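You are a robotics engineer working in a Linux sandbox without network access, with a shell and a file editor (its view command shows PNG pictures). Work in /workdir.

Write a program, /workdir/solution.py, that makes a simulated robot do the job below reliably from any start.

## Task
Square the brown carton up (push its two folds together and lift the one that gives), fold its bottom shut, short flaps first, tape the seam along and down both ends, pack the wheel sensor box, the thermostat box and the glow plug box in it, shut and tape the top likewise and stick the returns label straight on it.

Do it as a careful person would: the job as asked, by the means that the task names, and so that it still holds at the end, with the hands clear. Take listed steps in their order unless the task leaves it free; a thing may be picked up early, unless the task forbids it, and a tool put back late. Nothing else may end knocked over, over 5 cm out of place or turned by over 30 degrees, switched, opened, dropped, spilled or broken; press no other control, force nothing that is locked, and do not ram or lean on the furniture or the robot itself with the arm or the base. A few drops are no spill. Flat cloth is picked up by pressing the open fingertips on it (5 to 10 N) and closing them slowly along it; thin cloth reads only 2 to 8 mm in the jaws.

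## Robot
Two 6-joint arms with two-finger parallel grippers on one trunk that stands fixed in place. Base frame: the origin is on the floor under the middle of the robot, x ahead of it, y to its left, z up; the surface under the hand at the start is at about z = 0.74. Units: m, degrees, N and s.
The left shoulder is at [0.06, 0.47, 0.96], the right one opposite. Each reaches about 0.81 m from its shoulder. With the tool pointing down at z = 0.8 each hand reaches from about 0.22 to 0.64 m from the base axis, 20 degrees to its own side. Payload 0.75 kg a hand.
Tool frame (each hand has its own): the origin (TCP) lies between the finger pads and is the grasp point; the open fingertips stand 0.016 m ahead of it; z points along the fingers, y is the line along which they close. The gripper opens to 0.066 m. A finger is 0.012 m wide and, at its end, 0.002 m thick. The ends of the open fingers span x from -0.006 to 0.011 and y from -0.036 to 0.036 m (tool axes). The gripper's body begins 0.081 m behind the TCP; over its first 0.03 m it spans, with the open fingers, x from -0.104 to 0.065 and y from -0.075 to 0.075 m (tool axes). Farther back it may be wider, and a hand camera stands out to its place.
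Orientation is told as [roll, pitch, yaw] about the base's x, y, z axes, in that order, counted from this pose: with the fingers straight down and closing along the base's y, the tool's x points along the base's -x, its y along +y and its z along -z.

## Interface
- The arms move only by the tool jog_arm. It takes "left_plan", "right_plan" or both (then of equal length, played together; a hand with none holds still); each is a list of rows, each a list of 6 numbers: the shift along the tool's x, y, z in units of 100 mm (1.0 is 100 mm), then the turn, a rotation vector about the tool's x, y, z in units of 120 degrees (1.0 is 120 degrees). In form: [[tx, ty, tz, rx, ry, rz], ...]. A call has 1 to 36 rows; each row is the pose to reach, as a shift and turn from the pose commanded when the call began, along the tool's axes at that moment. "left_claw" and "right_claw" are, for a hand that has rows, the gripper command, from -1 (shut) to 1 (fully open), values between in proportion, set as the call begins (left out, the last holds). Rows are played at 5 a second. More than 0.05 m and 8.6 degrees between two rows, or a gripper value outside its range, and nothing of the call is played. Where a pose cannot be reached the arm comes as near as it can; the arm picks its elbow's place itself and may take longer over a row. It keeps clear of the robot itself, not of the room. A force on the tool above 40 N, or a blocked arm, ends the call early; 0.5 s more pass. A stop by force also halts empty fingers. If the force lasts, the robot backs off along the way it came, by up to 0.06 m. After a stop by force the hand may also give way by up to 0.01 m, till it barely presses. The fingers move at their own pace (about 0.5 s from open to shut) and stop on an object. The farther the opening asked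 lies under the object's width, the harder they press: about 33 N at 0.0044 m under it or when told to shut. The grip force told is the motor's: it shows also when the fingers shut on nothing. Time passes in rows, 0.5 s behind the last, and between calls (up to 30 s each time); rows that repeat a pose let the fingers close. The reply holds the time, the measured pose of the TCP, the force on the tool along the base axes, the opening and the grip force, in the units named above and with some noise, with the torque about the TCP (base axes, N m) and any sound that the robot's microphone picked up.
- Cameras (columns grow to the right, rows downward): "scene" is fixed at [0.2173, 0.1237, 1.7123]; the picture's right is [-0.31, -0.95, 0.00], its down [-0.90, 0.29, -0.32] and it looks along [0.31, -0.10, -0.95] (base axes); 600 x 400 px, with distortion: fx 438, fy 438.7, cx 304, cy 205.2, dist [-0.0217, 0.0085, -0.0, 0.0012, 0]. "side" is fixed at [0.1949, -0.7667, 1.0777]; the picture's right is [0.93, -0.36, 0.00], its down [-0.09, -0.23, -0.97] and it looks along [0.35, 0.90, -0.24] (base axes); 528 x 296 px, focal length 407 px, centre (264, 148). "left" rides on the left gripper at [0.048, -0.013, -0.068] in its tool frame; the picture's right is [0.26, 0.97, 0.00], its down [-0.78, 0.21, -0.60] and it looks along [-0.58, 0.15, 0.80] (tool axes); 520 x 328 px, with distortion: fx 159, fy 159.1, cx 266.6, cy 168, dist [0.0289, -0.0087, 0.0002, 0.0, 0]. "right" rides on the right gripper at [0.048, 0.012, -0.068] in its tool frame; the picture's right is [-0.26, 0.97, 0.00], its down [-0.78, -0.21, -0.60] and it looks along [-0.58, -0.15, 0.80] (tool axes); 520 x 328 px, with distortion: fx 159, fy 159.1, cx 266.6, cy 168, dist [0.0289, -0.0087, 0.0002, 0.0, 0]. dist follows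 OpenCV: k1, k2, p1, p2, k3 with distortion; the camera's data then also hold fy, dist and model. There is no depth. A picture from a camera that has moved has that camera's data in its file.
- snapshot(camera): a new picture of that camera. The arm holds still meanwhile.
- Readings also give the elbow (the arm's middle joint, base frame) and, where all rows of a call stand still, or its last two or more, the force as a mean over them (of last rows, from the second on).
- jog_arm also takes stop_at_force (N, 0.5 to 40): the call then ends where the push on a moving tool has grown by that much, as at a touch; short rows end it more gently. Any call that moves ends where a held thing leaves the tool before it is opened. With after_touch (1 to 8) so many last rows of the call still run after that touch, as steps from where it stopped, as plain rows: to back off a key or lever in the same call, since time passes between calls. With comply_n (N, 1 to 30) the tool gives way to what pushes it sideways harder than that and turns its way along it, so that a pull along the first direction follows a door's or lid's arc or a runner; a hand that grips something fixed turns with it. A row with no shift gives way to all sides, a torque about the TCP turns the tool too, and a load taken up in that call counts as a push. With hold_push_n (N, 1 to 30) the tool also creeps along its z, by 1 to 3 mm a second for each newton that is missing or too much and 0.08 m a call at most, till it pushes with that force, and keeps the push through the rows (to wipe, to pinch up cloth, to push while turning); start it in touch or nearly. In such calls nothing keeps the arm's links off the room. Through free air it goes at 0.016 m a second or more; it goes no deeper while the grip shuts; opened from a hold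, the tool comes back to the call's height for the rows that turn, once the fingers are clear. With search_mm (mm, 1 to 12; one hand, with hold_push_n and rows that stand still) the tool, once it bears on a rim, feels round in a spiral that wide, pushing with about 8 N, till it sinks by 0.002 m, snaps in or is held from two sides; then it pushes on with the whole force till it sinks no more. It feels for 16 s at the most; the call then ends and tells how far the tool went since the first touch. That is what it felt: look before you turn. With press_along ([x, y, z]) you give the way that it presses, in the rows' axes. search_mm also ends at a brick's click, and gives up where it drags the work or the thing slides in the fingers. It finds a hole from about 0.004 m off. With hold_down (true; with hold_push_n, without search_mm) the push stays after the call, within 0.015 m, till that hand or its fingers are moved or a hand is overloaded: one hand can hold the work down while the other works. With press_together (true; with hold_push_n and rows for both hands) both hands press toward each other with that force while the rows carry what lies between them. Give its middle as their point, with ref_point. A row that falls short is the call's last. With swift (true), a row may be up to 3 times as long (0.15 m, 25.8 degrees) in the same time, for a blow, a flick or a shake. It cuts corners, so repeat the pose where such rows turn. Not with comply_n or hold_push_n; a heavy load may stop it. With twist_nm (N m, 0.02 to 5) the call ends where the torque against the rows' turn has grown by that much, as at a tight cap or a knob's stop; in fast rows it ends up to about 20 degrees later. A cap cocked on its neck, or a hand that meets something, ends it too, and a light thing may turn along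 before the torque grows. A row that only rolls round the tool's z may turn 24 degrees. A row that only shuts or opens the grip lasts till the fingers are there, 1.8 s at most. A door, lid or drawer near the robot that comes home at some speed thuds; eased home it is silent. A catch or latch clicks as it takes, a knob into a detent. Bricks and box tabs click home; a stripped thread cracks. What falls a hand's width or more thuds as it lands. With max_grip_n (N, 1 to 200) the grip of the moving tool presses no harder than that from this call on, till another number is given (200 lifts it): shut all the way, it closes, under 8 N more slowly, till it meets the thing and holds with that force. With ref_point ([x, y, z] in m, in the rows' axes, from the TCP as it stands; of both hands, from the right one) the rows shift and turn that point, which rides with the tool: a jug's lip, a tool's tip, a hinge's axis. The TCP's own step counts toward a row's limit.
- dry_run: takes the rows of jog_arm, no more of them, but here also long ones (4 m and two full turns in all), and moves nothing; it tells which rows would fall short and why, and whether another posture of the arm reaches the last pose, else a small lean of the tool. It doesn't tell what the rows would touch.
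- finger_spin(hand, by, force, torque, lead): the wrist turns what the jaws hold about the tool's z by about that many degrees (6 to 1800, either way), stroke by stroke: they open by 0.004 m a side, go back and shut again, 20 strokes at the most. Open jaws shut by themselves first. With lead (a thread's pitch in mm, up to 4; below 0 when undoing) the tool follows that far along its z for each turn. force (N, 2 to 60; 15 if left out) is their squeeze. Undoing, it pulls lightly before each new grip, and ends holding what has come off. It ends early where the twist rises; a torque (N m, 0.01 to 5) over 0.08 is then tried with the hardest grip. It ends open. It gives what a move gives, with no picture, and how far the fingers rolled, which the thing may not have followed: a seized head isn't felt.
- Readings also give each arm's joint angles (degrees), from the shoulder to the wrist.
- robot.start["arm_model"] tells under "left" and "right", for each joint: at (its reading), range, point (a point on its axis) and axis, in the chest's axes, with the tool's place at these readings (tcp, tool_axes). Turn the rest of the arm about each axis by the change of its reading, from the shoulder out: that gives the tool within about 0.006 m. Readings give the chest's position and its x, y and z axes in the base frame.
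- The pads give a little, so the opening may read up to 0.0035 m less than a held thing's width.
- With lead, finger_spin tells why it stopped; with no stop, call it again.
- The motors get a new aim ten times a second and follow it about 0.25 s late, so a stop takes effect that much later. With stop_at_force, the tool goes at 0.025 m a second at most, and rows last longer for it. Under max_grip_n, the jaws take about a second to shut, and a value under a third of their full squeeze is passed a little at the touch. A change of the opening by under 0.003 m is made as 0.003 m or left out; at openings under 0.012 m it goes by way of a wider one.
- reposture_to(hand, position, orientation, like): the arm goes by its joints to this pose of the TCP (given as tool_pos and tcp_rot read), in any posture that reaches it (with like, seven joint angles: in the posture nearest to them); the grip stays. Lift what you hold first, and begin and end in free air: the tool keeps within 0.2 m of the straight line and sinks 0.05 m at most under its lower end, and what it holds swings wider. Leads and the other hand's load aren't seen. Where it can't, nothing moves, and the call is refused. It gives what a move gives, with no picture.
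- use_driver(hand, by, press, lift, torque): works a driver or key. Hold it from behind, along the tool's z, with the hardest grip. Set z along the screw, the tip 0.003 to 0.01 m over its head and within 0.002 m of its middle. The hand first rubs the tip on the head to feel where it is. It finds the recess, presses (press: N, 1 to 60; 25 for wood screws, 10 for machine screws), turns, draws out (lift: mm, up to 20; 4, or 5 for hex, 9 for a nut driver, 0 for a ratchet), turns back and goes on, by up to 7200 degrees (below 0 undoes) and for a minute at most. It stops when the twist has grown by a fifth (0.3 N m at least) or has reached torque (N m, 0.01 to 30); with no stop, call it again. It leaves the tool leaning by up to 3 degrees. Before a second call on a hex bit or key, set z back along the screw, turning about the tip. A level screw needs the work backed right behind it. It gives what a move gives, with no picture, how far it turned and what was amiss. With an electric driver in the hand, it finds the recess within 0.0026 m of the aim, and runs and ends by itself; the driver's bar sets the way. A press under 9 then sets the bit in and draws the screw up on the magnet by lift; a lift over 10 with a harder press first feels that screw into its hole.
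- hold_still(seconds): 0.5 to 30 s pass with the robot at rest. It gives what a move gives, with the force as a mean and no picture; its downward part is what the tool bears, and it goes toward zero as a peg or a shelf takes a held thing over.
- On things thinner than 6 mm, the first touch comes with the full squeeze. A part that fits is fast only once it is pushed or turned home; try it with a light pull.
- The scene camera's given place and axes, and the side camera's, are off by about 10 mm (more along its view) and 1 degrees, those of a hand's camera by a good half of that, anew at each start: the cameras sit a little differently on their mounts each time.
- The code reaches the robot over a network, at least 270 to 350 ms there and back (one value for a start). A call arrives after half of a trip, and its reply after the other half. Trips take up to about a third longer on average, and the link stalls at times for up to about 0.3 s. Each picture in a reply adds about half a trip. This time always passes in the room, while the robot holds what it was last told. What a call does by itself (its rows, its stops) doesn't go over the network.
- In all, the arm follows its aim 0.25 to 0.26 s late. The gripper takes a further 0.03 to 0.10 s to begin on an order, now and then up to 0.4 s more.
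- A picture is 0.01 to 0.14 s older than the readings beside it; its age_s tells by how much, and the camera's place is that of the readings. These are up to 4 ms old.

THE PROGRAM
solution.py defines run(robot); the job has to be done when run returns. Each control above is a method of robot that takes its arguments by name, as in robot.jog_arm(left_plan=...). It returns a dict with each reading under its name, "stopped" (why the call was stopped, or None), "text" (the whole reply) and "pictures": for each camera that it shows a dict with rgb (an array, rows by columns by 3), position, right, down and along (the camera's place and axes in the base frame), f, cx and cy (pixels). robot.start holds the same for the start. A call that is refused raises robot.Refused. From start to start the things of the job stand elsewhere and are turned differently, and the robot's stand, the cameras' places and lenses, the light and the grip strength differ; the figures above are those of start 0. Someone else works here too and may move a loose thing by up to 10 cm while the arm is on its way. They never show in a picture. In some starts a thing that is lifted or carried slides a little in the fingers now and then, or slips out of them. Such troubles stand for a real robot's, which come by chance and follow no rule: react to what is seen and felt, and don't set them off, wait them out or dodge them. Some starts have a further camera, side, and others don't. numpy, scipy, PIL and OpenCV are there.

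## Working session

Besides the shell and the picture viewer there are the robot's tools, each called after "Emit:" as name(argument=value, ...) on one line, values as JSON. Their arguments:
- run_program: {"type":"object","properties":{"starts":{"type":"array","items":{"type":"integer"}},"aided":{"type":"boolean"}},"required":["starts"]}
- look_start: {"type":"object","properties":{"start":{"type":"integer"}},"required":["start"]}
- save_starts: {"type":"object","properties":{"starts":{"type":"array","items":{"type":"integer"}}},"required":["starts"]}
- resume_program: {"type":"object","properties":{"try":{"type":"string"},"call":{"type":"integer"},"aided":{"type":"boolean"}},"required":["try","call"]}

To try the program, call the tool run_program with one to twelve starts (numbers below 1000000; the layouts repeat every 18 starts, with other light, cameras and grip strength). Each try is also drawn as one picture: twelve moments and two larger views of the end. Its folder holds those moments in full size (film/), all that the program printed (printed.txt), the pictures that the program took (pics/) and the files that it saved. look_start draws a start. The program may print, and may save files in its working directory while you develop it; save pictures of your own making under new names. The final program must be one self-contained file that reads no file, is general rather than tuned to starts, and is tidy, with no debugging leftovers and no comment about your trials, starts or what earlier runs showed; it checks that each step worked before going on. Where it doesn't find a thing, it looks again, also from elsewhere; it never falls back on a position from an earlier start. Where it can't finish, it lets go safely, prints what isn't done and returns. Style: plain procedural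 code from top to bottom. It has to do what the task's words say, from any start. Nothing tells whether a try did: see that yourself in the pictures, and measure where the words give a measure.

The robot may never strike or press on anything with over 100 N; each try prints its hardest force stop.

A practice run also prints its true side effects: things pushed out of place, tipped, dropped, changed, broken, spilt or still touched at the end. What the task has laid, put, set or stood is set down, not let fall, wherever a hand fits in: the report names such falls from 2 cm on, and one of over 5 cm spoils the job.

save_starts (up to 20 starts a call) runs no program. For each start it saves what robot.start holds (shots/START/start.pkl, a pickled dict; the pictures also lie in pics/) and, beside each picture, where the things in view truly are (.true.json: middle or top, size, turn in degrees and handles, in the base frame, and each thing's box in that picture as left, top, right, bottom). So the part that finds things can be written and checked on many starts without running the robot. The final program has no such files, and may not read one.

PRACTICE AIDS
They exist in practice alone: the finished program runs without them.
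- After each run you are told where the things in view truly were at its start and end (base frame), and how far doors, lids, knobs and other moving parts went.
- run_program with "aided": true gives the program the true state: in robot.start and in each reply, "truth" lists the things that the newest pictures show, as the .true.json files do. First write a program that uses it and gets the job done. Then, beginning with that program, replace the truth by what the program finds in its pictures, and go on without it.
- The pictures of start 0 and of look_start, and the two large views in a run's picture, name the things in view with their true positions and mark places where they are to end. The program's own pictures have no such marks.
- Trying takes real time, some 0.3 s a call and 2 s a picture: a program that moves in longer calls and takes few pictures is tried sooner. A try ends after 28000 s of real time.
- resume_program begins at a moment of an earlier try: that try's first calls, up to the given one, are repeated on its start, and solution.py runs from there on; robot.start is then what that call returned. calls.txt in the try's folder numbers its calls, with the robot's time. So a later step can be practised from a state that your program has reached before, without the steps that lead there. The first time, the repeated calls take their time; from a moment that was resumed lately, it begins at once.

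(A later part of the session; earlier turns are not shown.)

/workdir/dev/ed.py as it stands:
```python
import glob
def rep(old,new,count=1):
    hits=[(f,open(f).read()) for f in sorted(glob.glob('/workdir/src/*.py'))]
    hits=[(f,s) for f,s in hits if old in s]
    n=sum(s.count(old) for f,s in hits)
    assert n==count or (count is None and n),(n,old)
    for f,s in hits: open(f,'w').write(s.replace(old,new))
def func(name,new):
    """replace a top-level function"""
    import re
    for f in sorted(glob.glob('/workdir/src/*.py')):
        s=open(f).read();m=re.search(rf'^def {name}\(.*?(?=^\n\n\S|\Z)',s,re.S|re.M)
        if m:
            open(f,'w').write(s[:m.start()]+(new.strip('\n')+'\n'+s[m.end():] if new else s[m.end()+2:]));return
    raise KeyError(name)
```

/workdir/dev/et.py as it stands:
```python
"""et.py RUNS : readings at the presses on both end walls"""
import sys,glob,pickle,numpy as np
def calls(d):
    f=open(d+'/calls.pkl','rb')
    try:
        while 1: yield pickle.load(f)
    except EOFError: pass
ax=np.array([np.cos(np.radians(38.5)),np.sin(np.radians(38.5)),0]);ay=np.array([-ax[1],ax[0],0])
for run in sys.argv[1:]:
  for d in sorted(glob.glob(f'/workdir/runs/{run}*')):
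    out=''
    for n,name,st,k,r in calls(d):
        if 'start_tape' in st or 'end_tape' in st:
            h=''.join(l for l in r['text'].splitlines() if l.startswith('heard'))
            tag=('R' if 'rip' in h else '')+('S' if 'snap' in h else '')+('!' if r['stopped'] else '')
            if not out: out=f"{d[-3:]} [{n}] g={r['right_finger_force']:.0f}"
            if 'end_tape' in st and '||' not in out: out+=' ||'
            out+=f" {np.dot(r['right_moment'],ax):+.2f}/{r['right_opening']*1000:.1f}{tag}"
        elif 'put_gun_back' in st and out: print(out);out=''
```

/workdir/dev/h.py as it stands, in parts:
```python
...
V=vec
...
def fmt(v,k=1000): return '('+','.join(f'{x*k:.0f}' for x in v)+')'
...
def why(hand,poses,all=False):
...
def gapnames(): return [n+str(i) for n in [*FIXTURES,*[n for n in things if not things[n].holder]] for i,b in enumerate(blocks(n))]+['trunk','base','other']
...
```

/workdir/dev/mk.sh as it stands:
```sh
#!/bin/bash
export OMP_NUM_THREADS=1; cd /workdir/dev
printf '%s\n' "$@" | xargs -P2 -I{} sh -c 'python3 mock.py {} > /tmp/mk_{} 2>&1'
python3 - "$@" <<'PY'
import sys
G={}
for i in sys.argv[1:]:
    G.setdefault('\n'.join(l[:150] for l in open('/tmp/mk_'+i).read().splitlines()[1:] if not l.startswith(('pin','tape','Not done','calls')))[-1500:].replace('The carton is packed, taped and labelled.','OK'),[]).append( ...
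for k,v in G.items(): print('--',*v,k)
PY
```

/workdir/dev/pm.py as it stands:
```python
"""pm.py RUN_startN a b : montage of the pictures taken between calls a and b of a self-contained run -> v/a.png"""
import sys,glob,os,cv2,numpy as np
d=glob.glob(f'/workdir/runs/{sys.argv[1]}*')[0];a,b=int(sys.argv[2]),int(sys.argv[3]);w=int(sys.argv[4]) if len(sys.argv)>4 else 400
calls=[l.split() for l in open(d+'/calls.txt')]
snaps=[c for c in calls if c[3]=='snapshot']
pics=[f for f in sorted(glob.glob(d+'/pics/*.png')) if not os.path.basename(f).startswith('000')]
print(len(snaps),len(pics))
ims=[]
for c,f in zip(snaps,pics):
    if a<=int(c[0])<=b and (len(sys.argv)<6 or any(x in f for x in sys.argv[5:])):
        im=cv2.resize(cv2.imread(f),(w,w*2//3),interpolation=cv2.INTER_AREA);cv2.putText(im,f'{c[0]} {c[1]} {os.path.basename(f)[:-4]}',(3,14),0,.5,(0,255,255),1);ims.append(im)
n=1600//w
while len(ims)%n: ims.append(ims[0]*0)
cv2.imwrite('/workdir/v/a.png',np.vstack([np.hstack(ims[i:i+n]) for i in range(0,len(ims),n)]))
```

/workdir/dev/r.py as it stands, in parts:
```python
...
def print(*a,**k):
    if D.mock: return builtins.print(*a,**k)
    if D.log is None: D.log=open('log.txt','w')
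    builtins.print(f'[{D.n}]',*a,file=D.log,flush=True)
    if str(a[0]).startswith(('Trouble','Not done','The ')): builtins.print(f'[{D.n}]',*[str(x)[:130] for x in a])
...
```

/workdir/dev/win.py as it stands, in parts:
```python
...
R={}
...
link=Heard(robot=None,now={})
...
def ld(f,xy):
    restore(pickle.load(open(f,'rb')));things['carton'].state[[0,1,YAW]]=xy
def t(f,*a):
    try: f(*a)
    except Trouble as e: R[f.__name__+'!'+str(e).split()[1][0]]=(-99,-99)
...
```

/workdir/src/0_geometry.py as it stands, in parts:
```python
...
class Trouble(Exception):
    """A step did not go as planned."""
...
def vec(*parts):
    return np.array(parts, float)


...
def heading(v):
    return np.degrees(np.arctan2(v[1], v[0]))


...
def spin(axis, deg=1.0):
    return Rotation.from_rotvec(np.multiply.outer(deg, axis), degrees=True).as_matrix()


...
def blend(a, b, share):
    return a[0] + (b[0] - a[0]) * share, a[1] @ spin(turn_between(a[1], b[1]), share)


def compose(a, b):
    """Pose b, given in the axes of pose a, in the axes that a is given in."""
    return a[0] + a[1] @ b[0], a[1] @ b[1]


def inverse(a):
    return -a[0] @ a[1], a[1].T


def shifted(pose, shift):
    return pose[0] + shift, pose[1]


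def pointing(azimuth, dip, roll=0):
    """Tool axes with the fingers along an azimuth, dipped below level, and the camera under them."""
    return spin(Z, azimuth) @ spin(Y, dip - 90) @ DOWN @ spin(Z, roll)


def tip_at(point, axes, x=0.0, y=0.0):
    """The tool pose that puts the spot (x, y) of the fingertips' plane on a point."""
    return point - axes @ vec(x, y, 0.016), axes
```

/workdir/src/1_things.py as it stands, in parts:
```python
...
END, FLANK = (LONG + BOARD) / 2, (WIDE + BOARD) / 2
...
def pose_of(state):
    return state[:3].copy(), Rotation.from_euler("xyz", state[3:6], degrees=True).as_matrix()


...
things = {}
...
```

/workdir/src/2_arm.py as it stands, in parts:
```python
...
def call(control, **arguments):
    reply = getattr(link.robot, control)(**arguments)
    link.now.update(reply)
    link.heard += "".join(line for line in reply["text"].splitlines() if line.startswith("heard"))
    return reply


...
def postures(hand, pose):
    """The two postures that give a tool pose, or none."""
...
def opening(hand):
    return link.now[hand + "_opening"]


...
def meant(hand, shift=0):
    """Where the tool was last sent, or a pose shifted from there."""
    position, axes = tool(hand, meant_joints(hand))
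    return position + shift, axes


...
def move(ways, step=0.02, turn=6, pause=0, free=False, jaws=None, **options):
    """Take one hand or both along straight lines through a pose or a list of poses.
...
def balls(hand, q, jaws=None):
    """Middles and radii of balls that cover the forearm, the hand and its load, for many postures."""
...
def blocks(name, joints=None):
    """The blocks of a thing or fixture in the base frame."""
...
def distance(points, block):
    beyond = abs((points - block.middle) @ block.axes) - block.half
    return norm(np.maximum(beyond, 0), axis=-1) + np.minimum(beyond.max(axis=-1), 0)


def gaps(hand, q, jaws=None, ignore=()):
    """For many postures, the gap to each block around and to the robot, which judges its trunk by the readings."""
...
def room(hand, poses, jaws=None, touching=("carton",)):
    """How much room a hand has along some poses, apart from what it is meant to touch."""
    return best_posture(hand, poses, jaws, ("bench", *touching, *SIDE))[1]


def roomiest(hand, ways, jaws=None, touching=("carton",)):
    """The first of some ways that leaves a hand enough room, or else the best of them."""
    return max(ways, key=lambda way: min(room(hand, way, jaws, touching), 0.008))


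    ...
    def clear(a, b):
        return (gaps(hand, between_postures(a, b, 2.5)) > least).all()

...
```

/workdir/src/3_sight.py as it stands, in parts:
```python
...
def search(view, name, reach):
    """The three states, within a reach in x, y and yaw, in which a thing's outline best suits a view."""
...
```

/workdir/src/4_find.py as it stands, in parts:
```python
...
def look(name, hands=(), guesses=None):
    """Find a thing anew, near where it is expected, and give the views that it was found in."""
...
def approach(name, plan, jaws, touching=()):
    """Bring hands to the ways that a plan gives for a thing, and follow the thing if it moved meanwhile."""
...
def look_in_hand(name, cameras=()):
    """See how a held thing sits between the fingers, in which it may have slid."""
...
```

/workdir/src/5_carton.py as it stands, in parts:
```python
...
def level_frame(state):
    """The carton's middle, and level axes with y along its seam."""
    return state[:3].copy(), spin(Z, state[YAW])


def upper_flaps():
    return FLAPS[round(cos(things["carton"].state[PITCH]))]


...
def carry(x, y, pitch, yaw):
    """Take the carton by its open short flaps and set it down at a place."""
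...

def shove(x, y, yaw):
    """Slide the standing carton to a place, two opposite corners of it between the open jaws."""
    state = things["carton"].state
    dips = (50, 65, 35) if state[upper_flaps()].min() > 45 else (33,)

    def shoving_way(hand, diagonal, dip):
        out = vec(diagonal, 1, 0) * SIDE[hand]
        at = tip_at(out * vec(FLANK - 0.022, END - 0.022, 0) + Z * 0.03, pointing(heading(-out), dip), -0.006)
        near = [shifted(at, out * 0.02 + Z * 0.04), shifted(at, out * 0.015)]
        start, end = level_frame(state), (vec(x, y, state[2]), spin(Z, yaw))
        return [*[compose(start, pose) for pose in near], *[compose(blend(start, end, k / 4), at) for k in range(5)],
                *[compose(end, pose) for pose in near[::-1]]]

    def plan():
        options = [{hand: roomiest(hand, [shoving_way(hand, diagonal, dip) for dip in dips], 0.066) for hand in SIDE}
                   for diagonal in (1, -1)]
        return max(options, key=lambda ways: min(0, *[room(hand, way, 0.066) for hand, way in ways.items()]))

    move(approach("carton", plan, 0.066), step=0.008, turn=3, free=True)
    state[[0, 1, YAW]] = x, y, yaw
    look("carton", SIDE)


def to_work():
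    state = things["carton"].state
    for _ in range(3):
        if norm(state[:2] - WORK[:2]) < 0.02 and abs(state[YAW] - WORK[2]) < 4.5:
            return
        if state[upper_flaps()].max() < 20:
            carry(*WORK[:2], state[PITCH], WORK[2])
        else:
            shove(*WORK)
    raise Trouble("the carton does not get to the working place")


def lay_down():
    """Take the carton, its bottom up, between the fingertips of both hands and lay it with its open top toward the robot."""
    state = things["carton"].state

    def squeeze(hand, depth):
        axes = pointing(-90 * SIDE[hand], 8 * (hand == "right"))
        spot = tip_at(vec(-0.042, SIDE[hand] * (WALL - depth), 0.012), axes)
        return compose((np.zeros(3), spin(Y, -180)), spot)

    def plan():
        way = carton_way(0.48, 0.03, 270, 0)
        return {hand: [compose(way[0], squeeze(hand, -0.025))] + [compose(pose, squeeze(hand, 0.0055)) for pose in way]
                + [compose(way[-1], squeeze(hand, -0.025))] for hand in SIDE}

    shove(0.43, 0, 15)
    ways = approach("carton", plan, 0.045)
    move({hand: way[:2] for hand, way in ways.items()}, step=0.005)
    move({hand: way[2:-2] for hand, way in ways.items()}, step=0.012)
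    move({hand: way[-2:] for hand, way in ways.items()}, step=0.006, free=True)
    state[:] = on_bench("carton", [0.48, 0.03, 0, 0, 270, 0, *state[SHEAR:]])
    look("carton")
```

```bash
cd /workdir && python3 - <<'E'
import sys;sys.path.insert(0,'/workdir/dev')
from ed import *
func('set_jaws','''
def set_jaws(hands, width, pause=3, **options):
    """Move the jaws alone, a second time if the jolt of their touch ends the call."""
    try:
        move({hand: meant(hand) for hand in hands}, jaws=width, pause=pause, **options)
    except Bump:
        move({hand: meant(hand) for hand in hands}, jaws=width, pause=pause, **options)
''')
func('grip','''
def grip(hands, force, least, most):
    """Shut the jaws, and open them again unless they stop on something of the expected width."""
    before = min(map(opening, hands))
    with suppress(Trouble):
        set_jaws(hands, 0, pause=9, max_grip_n=force)
        if all(least <= opening(hand) <= most for hand in hands):
            return
    set_jaws(hands, before)
    raise Trouble("the jaws get no proper grip")
''')
func('roller_pose','''
def roller_pose(y, z, facing, pitch, gap=0.0, force=0.0, pry=0.0, skew=0.0):
    """The tool pose that has the gun's roller at a gap from, or pressing on, a spot along the seam or under it.

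    facing is the way that the carton faces there, pitch that of the handle, both about the axis across the seam.
    To press on an end wall, the hand twists further by pry, as the handle first levers the jaws apart,
    and the gun is turned about the vertical by skew, which keeps its side plate off the wall.
    """
    normal, handle = vec(0, sin(facing), cos(facing)), vec(0, cos(pitch), sin(pitch))
    roller = normal * (ROLLER + gap)
    position, axes = compose((roller, np.c_[handle, np.cross(X, handle), X]), inverse(pose_of(things["gun"].state)))
    give = normal * force * vec(0, 0.0014, 0.001)
    twist = np.cross(roller - position, normal * force) * 5 + X * pry * normal[1]
    spot = compose(level_frame(things["carton"].state), (vec(0, y, LID + z), spin(Z, skew)))
    return compose(spot, (position - give, spin(-twist) @ axes))
''')
func('guide_roller','''
def guide_roller(*stops, skew=0, free=False):
    move({"right": [roller_pose(*stop, skew=skew) for stop in stops]}, step=0.006, turn=2.5, free=free)
''')
func('start_tape','''
def start_tape():
    """Press the tape's end on the right wall, harder if need be, till it unwinds. Give the twist that this took."""
    first = np.interp(link.now["right_finger_force"], (22, 33, 43), (17, 8, 4))
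    for more in (0, 4, 8):
        guide = partial(guide_roller, skew=-more)
        look_in_hand("gun", ("scene", "left"))
        guide((-WALL, -0.02, -90, 95, 0.02), (-WALL, -TAIL - 0.004, -90, 95, 0.015), (-WALL, -TAIL, -90, 95, 0.009), free=True)
        link.heard = ""
        guide(*[(-WALL, z, -90, 95, 0, 5, first + more) for z in (-TAIL, 0.03 - TAIL)])
        if "rip" in link.heard:
            return first + more
        guide((-WALL, 0.03 - TAIL, -90, 95, 0.02), free=True)
    raise Trouble("the tape does not take hold")
''')
func('end_tape','''
def end_tape(first):
    """Roll the tape down the left wall, harder if need be, and tip the gun till its blade cuts it."""
    low = -TAIL - 0.006 * (things["carton"].state[PITCH] == 180)
    for high, pitch, more in ((-0.019, 30, 0), (-0.026, 27, 4), (-0.033, 24, 8)):
        guide, pry = partial(guide_roller, skew=5 + more), first + more
        guide((WALL, high, 90, pitch, 0.006), free=True)
        link.heard = ""
        with suppress(Bump):
            guide((WALL, high, 90, pitch, -0.003), *[(WALL, z, 90, pitch, 0.002, 6, pry) for z in (high, low)])
            guide((WALL, low, 90, 34, 0.002, 5, pry))
        if "rip" in link.heard:
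            break
        guide((WALL, low, 90, 30, 0.006), (WALL, high, 90, 30, 0.006))
    for pitch in (43, 50, 57, 64, 71):
        if not link.heard.endswith("snap"):
            with suppress(Bump):
                guide((WALL, low, 90, pitch, 0.002, 5, pry))
    guide_roller((WALL, low, 90, 60, 0.024), (WALL, 0.04, 90, 63, 0.024), (-0.02, 0.05, 90, 75), free=True)
''')
E
cat > /tmp/t.py <<'E'
import sys;sys.argv=['',sys.argv[1]]
exec(open('/workdir/dev/win.py').read())
_bw=begin_way
def begin_way(hand,poses,jaws=None,touching=('carton',)):
    try: _bw(hand,poses,jaws,touching)
    except Trouble: why(hand,poses);raise
for cp in (4,11):
  for long in (0,52,90):
    o=[]
    for xy in ((.45,-.028,37),(.42,-.075,44),(.41,-.05,32),(.455,-.06,44)):
        R.clear();ld(f'{d}/cp_{cp}.pkl',xy);things['carton'].state[upper_flaps()[2:]]=long;t(shove,*WORK)
        o.append(' '.join(f'{k[5:]}={v[0]:.0f}/{v[1]:.0f}' for k,v in R.items()))
    print(cp,long,' | '.join(o))
E
python3 /tmp/t.py 118_start290
```

```text
4 0 L=39/167 R=46/75 | L=41/164 R=46/75 | L=39/175 R=33/75 | L=41/175 R=43/75
4 52 L=42/178 R=50/106 | L=43/178 R=52/101 | L=42/185 R=41/106 | L=42/185 R=46/106
4 90 L=42/178 R=50/106 | L=43/178 R=52/101 | L=42/185 R=41/106 | L=42/185 R=46/106
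   7 (440,-207,826) (15,32,115,87,51,-139) label0 -0.012
   1 (442,-230,826) (11,33,112,78,57,-138) label0 -0.012
   1 (399,-206,826) (18,26,128,102,47,-149) label0 -0.012
   7 (440,-207,826) (15,32,115,87,51,-139) label0 -0.012
11 0 !r=-99/-99 | !r=-99/-99 | !r=-99/-99 | !r=-99/-99
11 52 L=33/171 R=40/22 | L=34/141 R=42/22 | L=33/170 R=37/22 | L=34/171 R=37/22
11 90 L=33/171 R=40/22 | L=34/141 R=42/22 | L=33/170 R=37/22 | L=34/171 R=37/22
```

```bash
cd /workdir && sed -n 213,250p runs/119_start311/calls.txt | awk '{printf "%s %s %s; ",$1,$2,substr($4,1,4)}'; python3 dev/pm.py 119_start311 214 232 400; grep -h -A12 "shove" runs/118_start293/log.txt | grep -v "^--" | cut -c1-150 | head -20
```

```text
213 577.4 snap; 214 582.9 jog_; 215 586.6 jog_; 216 586.9 snap; 217 587.4 snap; 218 587.9 snap; 219 595.3 jog_; 220 595.6 snap; 221 596.2 snap; 222 596.7 snap; 223 599.8 jog_; 224 601.0 jog_; 225 601.3 snap; 226 601.9 snap; 227 602.4 snap; 228 609.7 jog_; 229 610.0 snap; 230 610.5 snap; 231 611.0 snap; 232 614.0 jog_; 233 615.2 jog_; 234 615.5 snap; 235 616.0 snap; 236 616.5 snap; 237 623.9 jog_; 238 624.3 snap; 239 624.8 snap; 240 625.3 snap; 241 629.8 hold; 242 633.8 jog_; 243 637.5 jog_; 244 637.8 snap; 245 639.9 snap; 246 644.2 snap; 247 648.5 jog_; 248 654.1 jog_; 249 654.4 snap; 250 655.0 snap; 217 217
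[219]   . seal:268>to_work:230>shove:217>approach:122>travel:361>swing:183 lF=(1,0,3) o=65.9
[220]   . seal:268>to_work:230>shove:217>approach:122>travel:361>swing:183 rF=(9,3,-1) o=65.9
[223] look carton slr 0.82 (436,-58,877) 0 180 45 88 90/90/90/90 3/0/2/0 | true (428,-62,876) 0 180 45 88 93/90/90/90 0/0/?/? 2s
[224]   . seal:268>to_work:230>shove:217 lF=(-0,-0,-5) o=65.9 rF=(-0,1,-4) o=65.9
[227] look carton slr 0.82 (428,-55,877) 0 180 43 88 90/90/90/90 3/0/2/1 | true (420,-58,876) 0 180 43 88 93/90/90/90 0/0/?/? 2s
[228]   . seal:269>fold_long_flaps:65>set_jaws:368 lF=(4,-4,-2) o=47.7
[229]   . seal:269>fold_long_flaps:66>set_jaws:368 rF=(2,1,-4) o=0.0
[230]   . seal:269>fold_long_flaps:67>approach:122>travel:361>swing:183 lF=(1,-1,-4) o=47.7
[231]   . seal:269>fold_long_flaps:67>approach:122>travel:359>withdraw:353 rF=(-1,1,-5) o=0.0
[232]   . seal:269>fold_long_flaps:67>approach:122>travel:361>swing:183 rF=(2,7,1) o=0.0
[235] look carton slr 0.78 (428,-55,877) 0 180 43 88 90/90/90/90 3/0/2/1 | true (420,-58,876) 0 180 43 88 93/90/90/90 0/0/0/1 2s
[236]   . seal:269>fold_long_flaps:67 lF=(-1,1,12) o=48.1 rF=(0,2,8) o=0.0
[237]   . seal:269>fold_long_flaps:69 lF=(-3,4,13) o=48.1
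[238]   . seal:269>fold_long_flaps:70 rF=(2,7,-1) o=0.0
[241] look carton slr 0.75 (428,-56,877) 0 180 43 88 90/90/90/90 3/1/2/1 | true (421,-60,876) 0 180 43 88 93/90/90/90 ?/0/?/1 2s
[242]   . seal:270>take_gun:102>approach:122>set_jaws:368 rF=(3,7,0) o=50.3
[298]   . turn_over:16>lay_down:248>shove:217>approach:122>travel:361>swing:183 lF=(1,-0,4) o=65.9
[299]   . turn_over:16>lay_down:248>shove:217>approach:122>travel:361>swing:183 rF=(8,2,-1) o=65.9
[302] look carton slr 0.81 (438,-58,877) 0 180 47 88 90/90/90/90 3/0/2/2 | true (430,-61,876) 0 180 47 88 93/90/90/90 0/0/?/? 2s
[303]   . turn_over:16>lay_down:248>shove:217 lF=(-0,-2,-4) o=65.9 rF=(-0,0,-5) o=65.9
```

View /workdir/v/a.png

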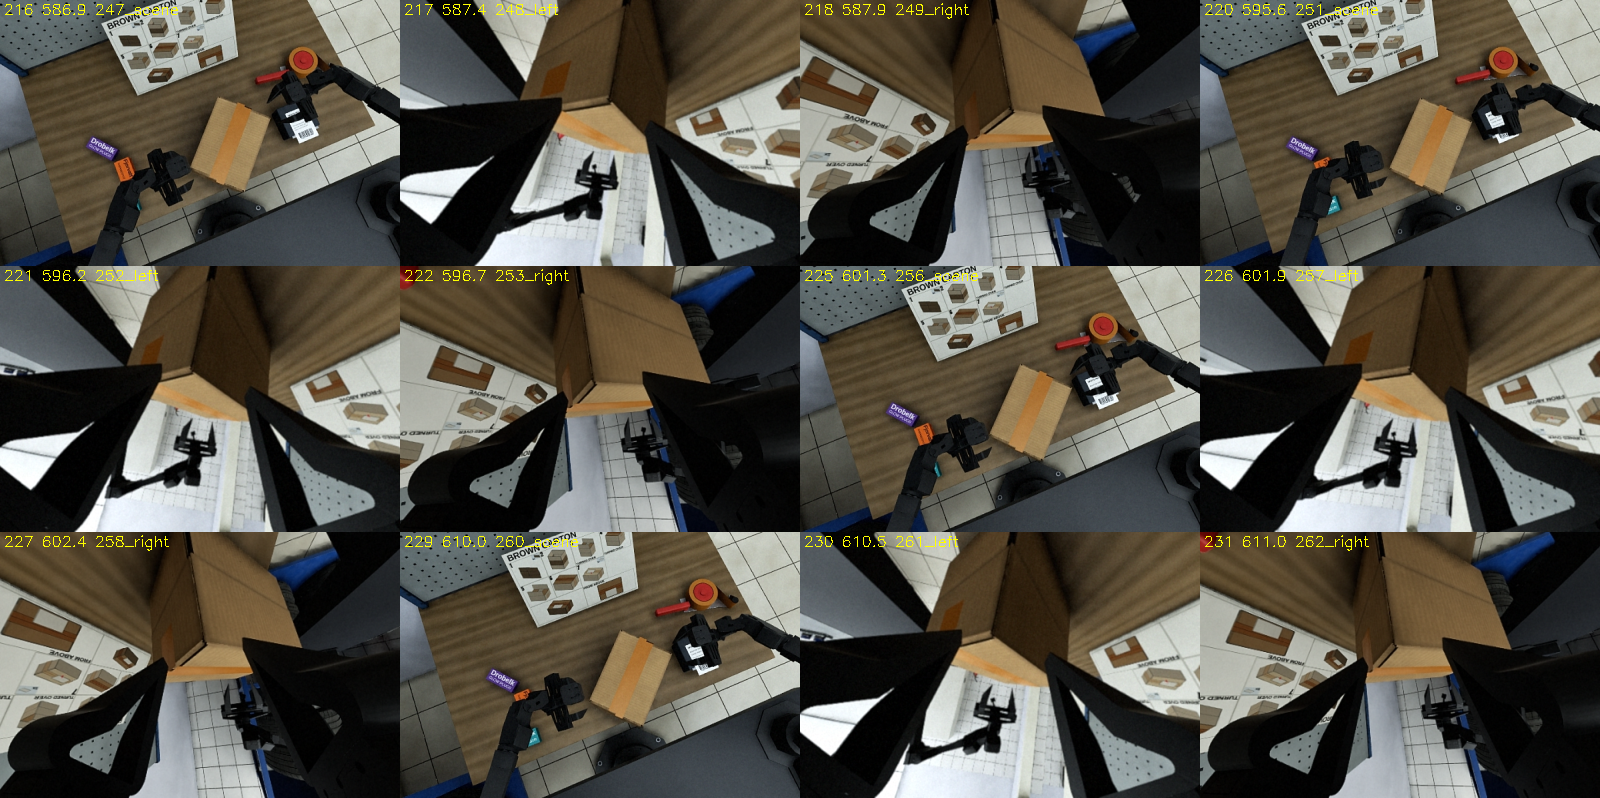

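```bash
cd /workdir && python3 - <<'E'
import glob,re
for pat in ('lay_down','to_work'):
  o=[]
  for f in sorted(glob.glob('runs/09[6-9]*/log.txt')+glob.glob('runs/1[01]*/log.txt')):
    L=open(f).read().splitlines()
    for i,l in enumerate(L):
        if pat in l and re.search(r'shove:\d+ lF.*rF',l) and i+1<len(L):
            g=lambda l:(lambda w:w[5]+w[8]+('o' if w[7]=='360' else ''))(l.split())
            try: o.append(g(L[i-1])+'>'+g(L[i+1]))
            except Exception: pass
  print(pat,*o[-22:])
E
```

```text
lay_down (437,-59,877)49>(422,-3,877)20 (431,-61,877)43>(423,-3,877)20 (437,-61,877)51>(424,-3,877)20 (424,-62,877)42>(425,-3,877)19 (427,-60,877)45>(424,-3,877)20 (430,-60,877)45>(422,-4,877)21 (428,-57,877)44>(426,-2,877)18 (436,-61,877)47>(425,-4,877)21 (430,-52,877)44>(426,-2,877)19 (430,-62,877)43>(422,-3,877)20 (426,-59,877)43>(421,-4,877)22 (438,-63,877)48>(424,-4,877)20 (428,-59,877)43>(423,-4,877)20 (428,-61,877)43>(425,-2,877)19 (422,-59,877)42>(424,-4,877)19 (437,-57,877)47>(424,-3,877)20 (423,-61,877)42>(422,-4,877)21 (428,-60,877)40>(422,-4,877)22 (438,-58,877)47>(422,-4,877)21 (429,-57,877)43>(422,-4,877)21 (432,-58,877)46>(427,-3,877)19 (428,-60,877)44>(424,-3,877)21
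to_work (451,-78,877)45>(431,-53,877)40 (367,-60,877)63>(425,-54,877)43 (451,-52,792)47o>(433,-50,792)40o (436,-58,877)45>(428,-55,877)43
```

```bash
cd /workdir && python3 - <<'E'
import sys;sys.path.insert(0,'/workdir/dev')
from ed import *
func('shove','''
def shove(x, y, yaw):
    """Slide the standing carton to a place, two opposite corners of it between the open jaws, where they have some play."""
    state = things["carton"].state
    leans = ((50, 0), (65, 0), (35, 0)) if state[upper_flaps()].min() > 45 else ((33, 0), (29, 180))

    def shoving_way(hand, diagonal, lean):
        out = vec(diagonal, 1, 0) * SIDE[hand]
        at = tip_at(out * vec(FLANK - 0.022, END - 0.022, 0) + Z * 0.03, pointing(heading(-out), *lean), -0.006)
        near = [shifted(at, out * 0.02 + Z * 0.04), shifted(at, out * 0.015)]
        start, end = level_frame(state), (vec(x, y, state[2]), spin(Z, yaw + np.clip(yaw - state[YAW], -3, 3)))
        return [*[compose(start, pose) for pose in near], *[compose(blend(start, end, k / 4), at) for k in range(5)],
                *[compose(end, pose) for pose in near[::-1]]]

    def plan():
        options = [{hand: roomiest(hand, [shoving_way(hand, diagonal, lean) for lean in leans], 0.066) for hand in SIDE}
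                   for diagonal in (1, -1)]
        return max(options, key=lambda ways: min(0, *[room(hand, way, 0.066) for hand, way in ways.items()]))

    move(approach("carton", plan, 0.066), step=0.008, turn=3, free=True)
    state[[0, 1, YAW]] = x, y, yaw
    look("carton", SIDE)
''')
rep('shove(0.43, 0, 15)','shove(0.43, 0, 18)')
func('to_work','''
def to_work():
    """Bring the standing carton to the working place; after repeated trouble, more exactly."""
    def miss():
        return max(norm(state[:2] - WORK[:2]) / 0.02, abs(state[YAW] - WORK[2]) / 4.5)

    state = things["carton"].state
    for allowed in (0.6 if job.failures > 1 else 1, 1, 1.2):
        if miss() < allowed:
            return
        if state[upper_flaps()].max() < 20:
            carry(*WORK[:2], state[PITCH], WORK[2])
        else:
            shove(*WORK)
    if miss() > 1.5:
        raise Trouble("the carton does not get to the working place")
''')
E
sed -i 's/for cp in (4,11)/for cp in (11,)/; s/(0,52,90)/(0,52)/' /tmp/t.py; for s in 118_start290 118_start291 118_start294 118_start295 118_start296 113_start281 113_start284; do echo $s; python3 /tmp/t.py $s; done
```

```text
118_start290
   7 (444,-207,826) (15,32,113,84,53,-137) label0 -0.012
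   1 (442,-230,826) (11,33,112,78,57,-138) label0 -0.012
   1 (399,-206,826) (18,26,128,102,47,-149) label0 -0.012
   7 (432,-207,826) (16,30,119,92,49,-141) label0 -0.012
11 0 !r=-99/-99 | !r=-99/-99 | !r=-99/-99 | !r=-99/-99
11 52 L=33/166 R=40/22 | L=33/141 R=42/22 | L=33/162 R=37/22 | L=33/176 R=37/22
118_start291
11 0 L=29/124 R=36/34 | L=28/130 R=33/29 | L=29/147 R=26/1 | L=28/138 R=32/29
11 52 L=33/138 R=40/56 | L=32/142 R=42/48 | L=33/162 R=38/28 | L=32/152 R=37/51
118_start294
   7 (444,-207,826) (15,32,113,84,53,-137) feeder0 -0.01
   1 (442,-230,826) (11,33,112,78,57,-138) label0 -0.012
   7 (448,-207,826) (14,33,111,82,54,-136) feeder0 -0.01
   1 (477,-215,826) (12,37,102,76,58,-131) label0 -0.012
11 0 !r=-99/-99 | !r=-99/-99 | !r=-99/-99 | !r=-99/-99
11 52 L=33/165 R=40/22 | L=32/139 R=42/22 | L=33/160 R=37/22 | L=32/173 R=37/22
118_start295
11 0 L=29/181 R=36/16 | L=29/159 R=37/2 | L=30/180 R=26/-3 | L=29/190 R=33/2
11 52 L=34/181 R=40/38 | L=33/156 R=43/30 | L=34/176 R=37/28 | L=33/190 R=37/30
118_start296
   7 (444,-207,826) (15,32,113,84,53,-137) label0 -0.011
   1 (442,-230,826) (11,33,112,78,57,-138) label0 -0.012
   1 (399,-206,826) (18,26,128,102,47,-149) label0 -0.012
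   7 (432,-207,826) (16,30,119,92,49,-141) label0 -0.012
11 0 !r=-99/-99 | !r=-99/-99 | !r=-99/-99 | !r=-99/-99
11 52 L=34/174 R=40/22 | L=33/149 R=42/22 | L=34/169 R=37/22 | L=33/183 R=37/22
113_start281
   1 (399,-206,826) (18,26,128,102,47,-149) feeder0 -0.01
11 0 L=30/156 R=36/19 | L=29/154 R=37/6 | !r=-99/-99 | L=29/164 R=32/6
11 52 L=34/167 R=40/43 | L=33/155 R=42/31 | L=34/174 R=38/22 | L=33/175 R=37/31
113_start284
   7 (444,-207,826) (15,32,113,84,53,-137) label0 -0.012
   1 (442,-230,826) (11,33,112,78,57,-138) label0 -0.012
   1 (399,-206,826) (18,26,128,102,47,-149) label0 -0.012
   3 (467,-192,826) (16,36,105,80,54,-132) label0 -0.012
11 0 !r=-99/-99 | !r=-99/-99 | !r=-99/-99 | !r=-99/-99
11 52 L=33/173 R=40/22 | L=33/147 R=42/22 | L=33/168 R=37/22 | L=33/182 R=37/22
```

```bash
cd /workdir && grep -n "def pointing" -A6 src/0_geometry.py;  grep -n "def tip_at" -A4 src/0_geometry.py; sed -n 1,12p src/1_things.py; cat > /tmp/t2.py <<'E'
import sys;sys.argv=['','118_start290']
exec(open('/workdir/dev/win.py').read())
for xy in ((.433,-.051,38.5),(.42,-.075,44),(.41,-.05,32)):
  ld(f'{d}/cp_11.pkl',xy);state=things['carton'].state;N=gapnames()
  for lean in ((33,0),(40,0),(46,0),(29,180),(35,180)):
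    out=V(-1,-1,0)
    at=compose(level_frame(state),tip_at(out * vec(FLANK - 0.022, END - 0.022, 0) + Z * 0.033, pointing(heading(-out), *lean), -0.006))
    for q in postures('right',at)[:1]:
        g=gaps('right',q[None],.066)[0];m,r=balls('right',q[None],.066)
        gl=distance(m[0],blocks('label')[0])-r;gc=np.min([distance(m[0],b)-r for b in blocks('carton')],0)
        print(xy,lean,fmt(q,1),'label',fmt([gl.min()]),gl.argmin(),'carton',fmt(gc[:7]))
E
python3 /tmp/t2.py
```

```text
85:def pointing(azimuth, dip, roll=0):
86-    """Tool axes with the fingers along an azimuth, dipped below level, and the camera under them."""
87-    return spin(Z, azimuth) @ spin(Y, dip - 90) @ DOWN @ spin(Z, roll)
88-
89-
90-def tip_at(point, axes, x=0.0, y=0.0):
91-    """The tool pose that puts the spot (x, y) of the fingertips' plane on a point."""
90:def tip_at(point, axes, x=0.0, y=0.0):
91-    """The tool pose that puts the spot (x, y) of the fingertips' plane on a point."""
92-    return point - axes @ vec(x, y, 0.016), axes
# ---------------------------------------------------------------- the things
# A thing is a list of blocks in its own axes. Its state holds its place, its roll, pitch and yaw,
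# and the angles of its creases. The state of a held thing counts from the tool.

LONG, WIDE, TALL, FLAP, BOARD = 0.24, 0.17, 0.101, 0.086, 0.0037
END, FLANK = (LONG + BOARD) / 2, (WIDE + BOARD) / 2
LONG_HINGE, SHORT_HINGE = TALL / 2, TALL / 2 - 0.004
WALL, LID = END + BOARD / 2, LONG_HINGE + BOARD / 2
ROLLER = 0.012
BOXES = {"wheel sensor box": ("teal", vec(0.095, 0.052, 0.036)),
         "thermostat box": ("orange", vec(0.075, 0.055, 0.04)),
         "glow plug box": ("purple", vec(0.11, 0.046, 0.028))}
(0.433, -0.051, 38.5) (33, 0) (18,32,113,88,50,-137) label (-4) 2 carton (12,33,51,52,53,67,114)
(0.433, -0.051, 38.5) (40, 0) (20,29,111,78,44,-126) label (8) 2 carton (7,21,49,44,46,56,102)
(0.433, -0.051, 38.5) (46, 0) (22,28,110,68,41,-115) label (19) 2 carton (7,13,48,36,39,45,93)
(0.433, -0.051, 38.5) (29, 180) (18,32,113,91,53,41) label (-26) 0 carton (82,78,0,52,50,67,116)
(0.433, -0.051, 38.5) (35, 180) (19,30,112,84,48,49) label (-10) 0 carton (81,74,-10,45,43,57,105)
(0.42, -0.075, 44) (33, 0) (14,33,111,80,55,-136) label (-9) 2 carton (12,33,51,52,53,67,114)
(0.42, -0.075, 44) (40, 0) (16,30,110,72,50,-127) label (4) 2 carton (7,21,49,44,46,56,102)
(0.42, -0.075, 44) (46, 0) (18,28,109,64,47,-118) label (16) 2 carton (7,13,48,36,39,45,93)
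(0.42, -0.075, 44) (29, 180) (14,33,111,83,58,42) label (-26) 0 carton (82,78,0,52,50,67,116)
(0.42, -0.075, 44) (35, 180) (15,31,110,77,54,49) label (-10) 0 carton (81,74,-10,45,43,57,105)
(0.41, -0.05, 32) (33, 0) (22,27,125,103,45,-147) label (-2) 2 carton (12,33,51,52,53,67,114)
(0.41, -0.05, 32) (40, 0) (24,24,123,93,38,-135) label (9) 2 carton (7,21,49,44,46,56,102)
(0.41, -0.05, 32) (46, 0) (26,22,121,81,33,-121) label (20) 2 carton (7,13,48,36,39,45,93)
(0.41, -0.05, 32) (29, 180) (21,27,125,106,49,31) label (-26) 0 carton (82,78,0,52,50,67,116)
(0.41, -0.05, 32) (35, 180) (23,24,124,99,42,39) label (-10) 0 carton (81,74,-10,45,43,57,105)
```

```bash
cd /workdir && python3 - <<'E'
import sys;sys.path.insert(0,'/workdir/dev')
from ed import *
rep('leans = ((50, 0), (65, 0), (35, 0)) if state[upper_flaps()].min() > 45 else ((33, 0), (29, 180))','dips = (50, 65, 35) if state[upper_flaps()].min() > 45 else (33, 43)')
rep('def shoving_way(hand, diagonal, lean)','def shoving_way(hand, diagonal, dip)')
rep('+ Z * 0.03, pointing(heading(-out), *lean), -0.006)','+ Z * 0.033, pointing(heading(-out), dip), -0.006)')
rep('shifted(at, out * 0.015)]','shifted(at, out * 0.015 + Z * 0.008)]')
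rep('[shoving_way(hand, diagonal, lean) for lean in leans]','[shoving_way(hand, diagonal, dip) for dip in dips]')
E
sed -i 's/(0,52)/(0,)/' /tmp/t.py; for s in 118_start290 118_start291 118_start294 118_start295 118_start296 113_start281 113_start284; do python3 /tmp/t.py $s; done; dev/mk.sh 0 3 6
```

```text
11 0 L=29/163 R=40/12 | L=29/131 R=41/12 | L=30/157 R=34/12 | L=29/166 R=36/12
11 0 L=29/129 R=36/42 | L=29/131 R=35/35 | L=29/153 R=28/9 | L=29/143 R=33/38
11 0 L=29/163 R=39/14 | L=29/136 R=41/12 | L=29/158 R=35/14 | L=29/171 R=36/12
11 0 L=30/181 R=37/22 | L=30/159 R=36/9 | L=30/180 R=34/24 | L=30/190 R=33/9
11 0 L=30/170 R=39/13 | L=30/144 R=41/12 | L=30/165 R=35/12 | L=30/178 R=36/12
11 0 L=30/158 R=36/29 | L=30/155 R=37/13 | L=30/175 R=35/12 | L=30/166 R=33/13
11 0 L=29/171 R=39/12 | L=29/139 R=41/12 | L=30/165 R=34/12 | L=29/174 R=36/12
-- 0 3 6 OK
```

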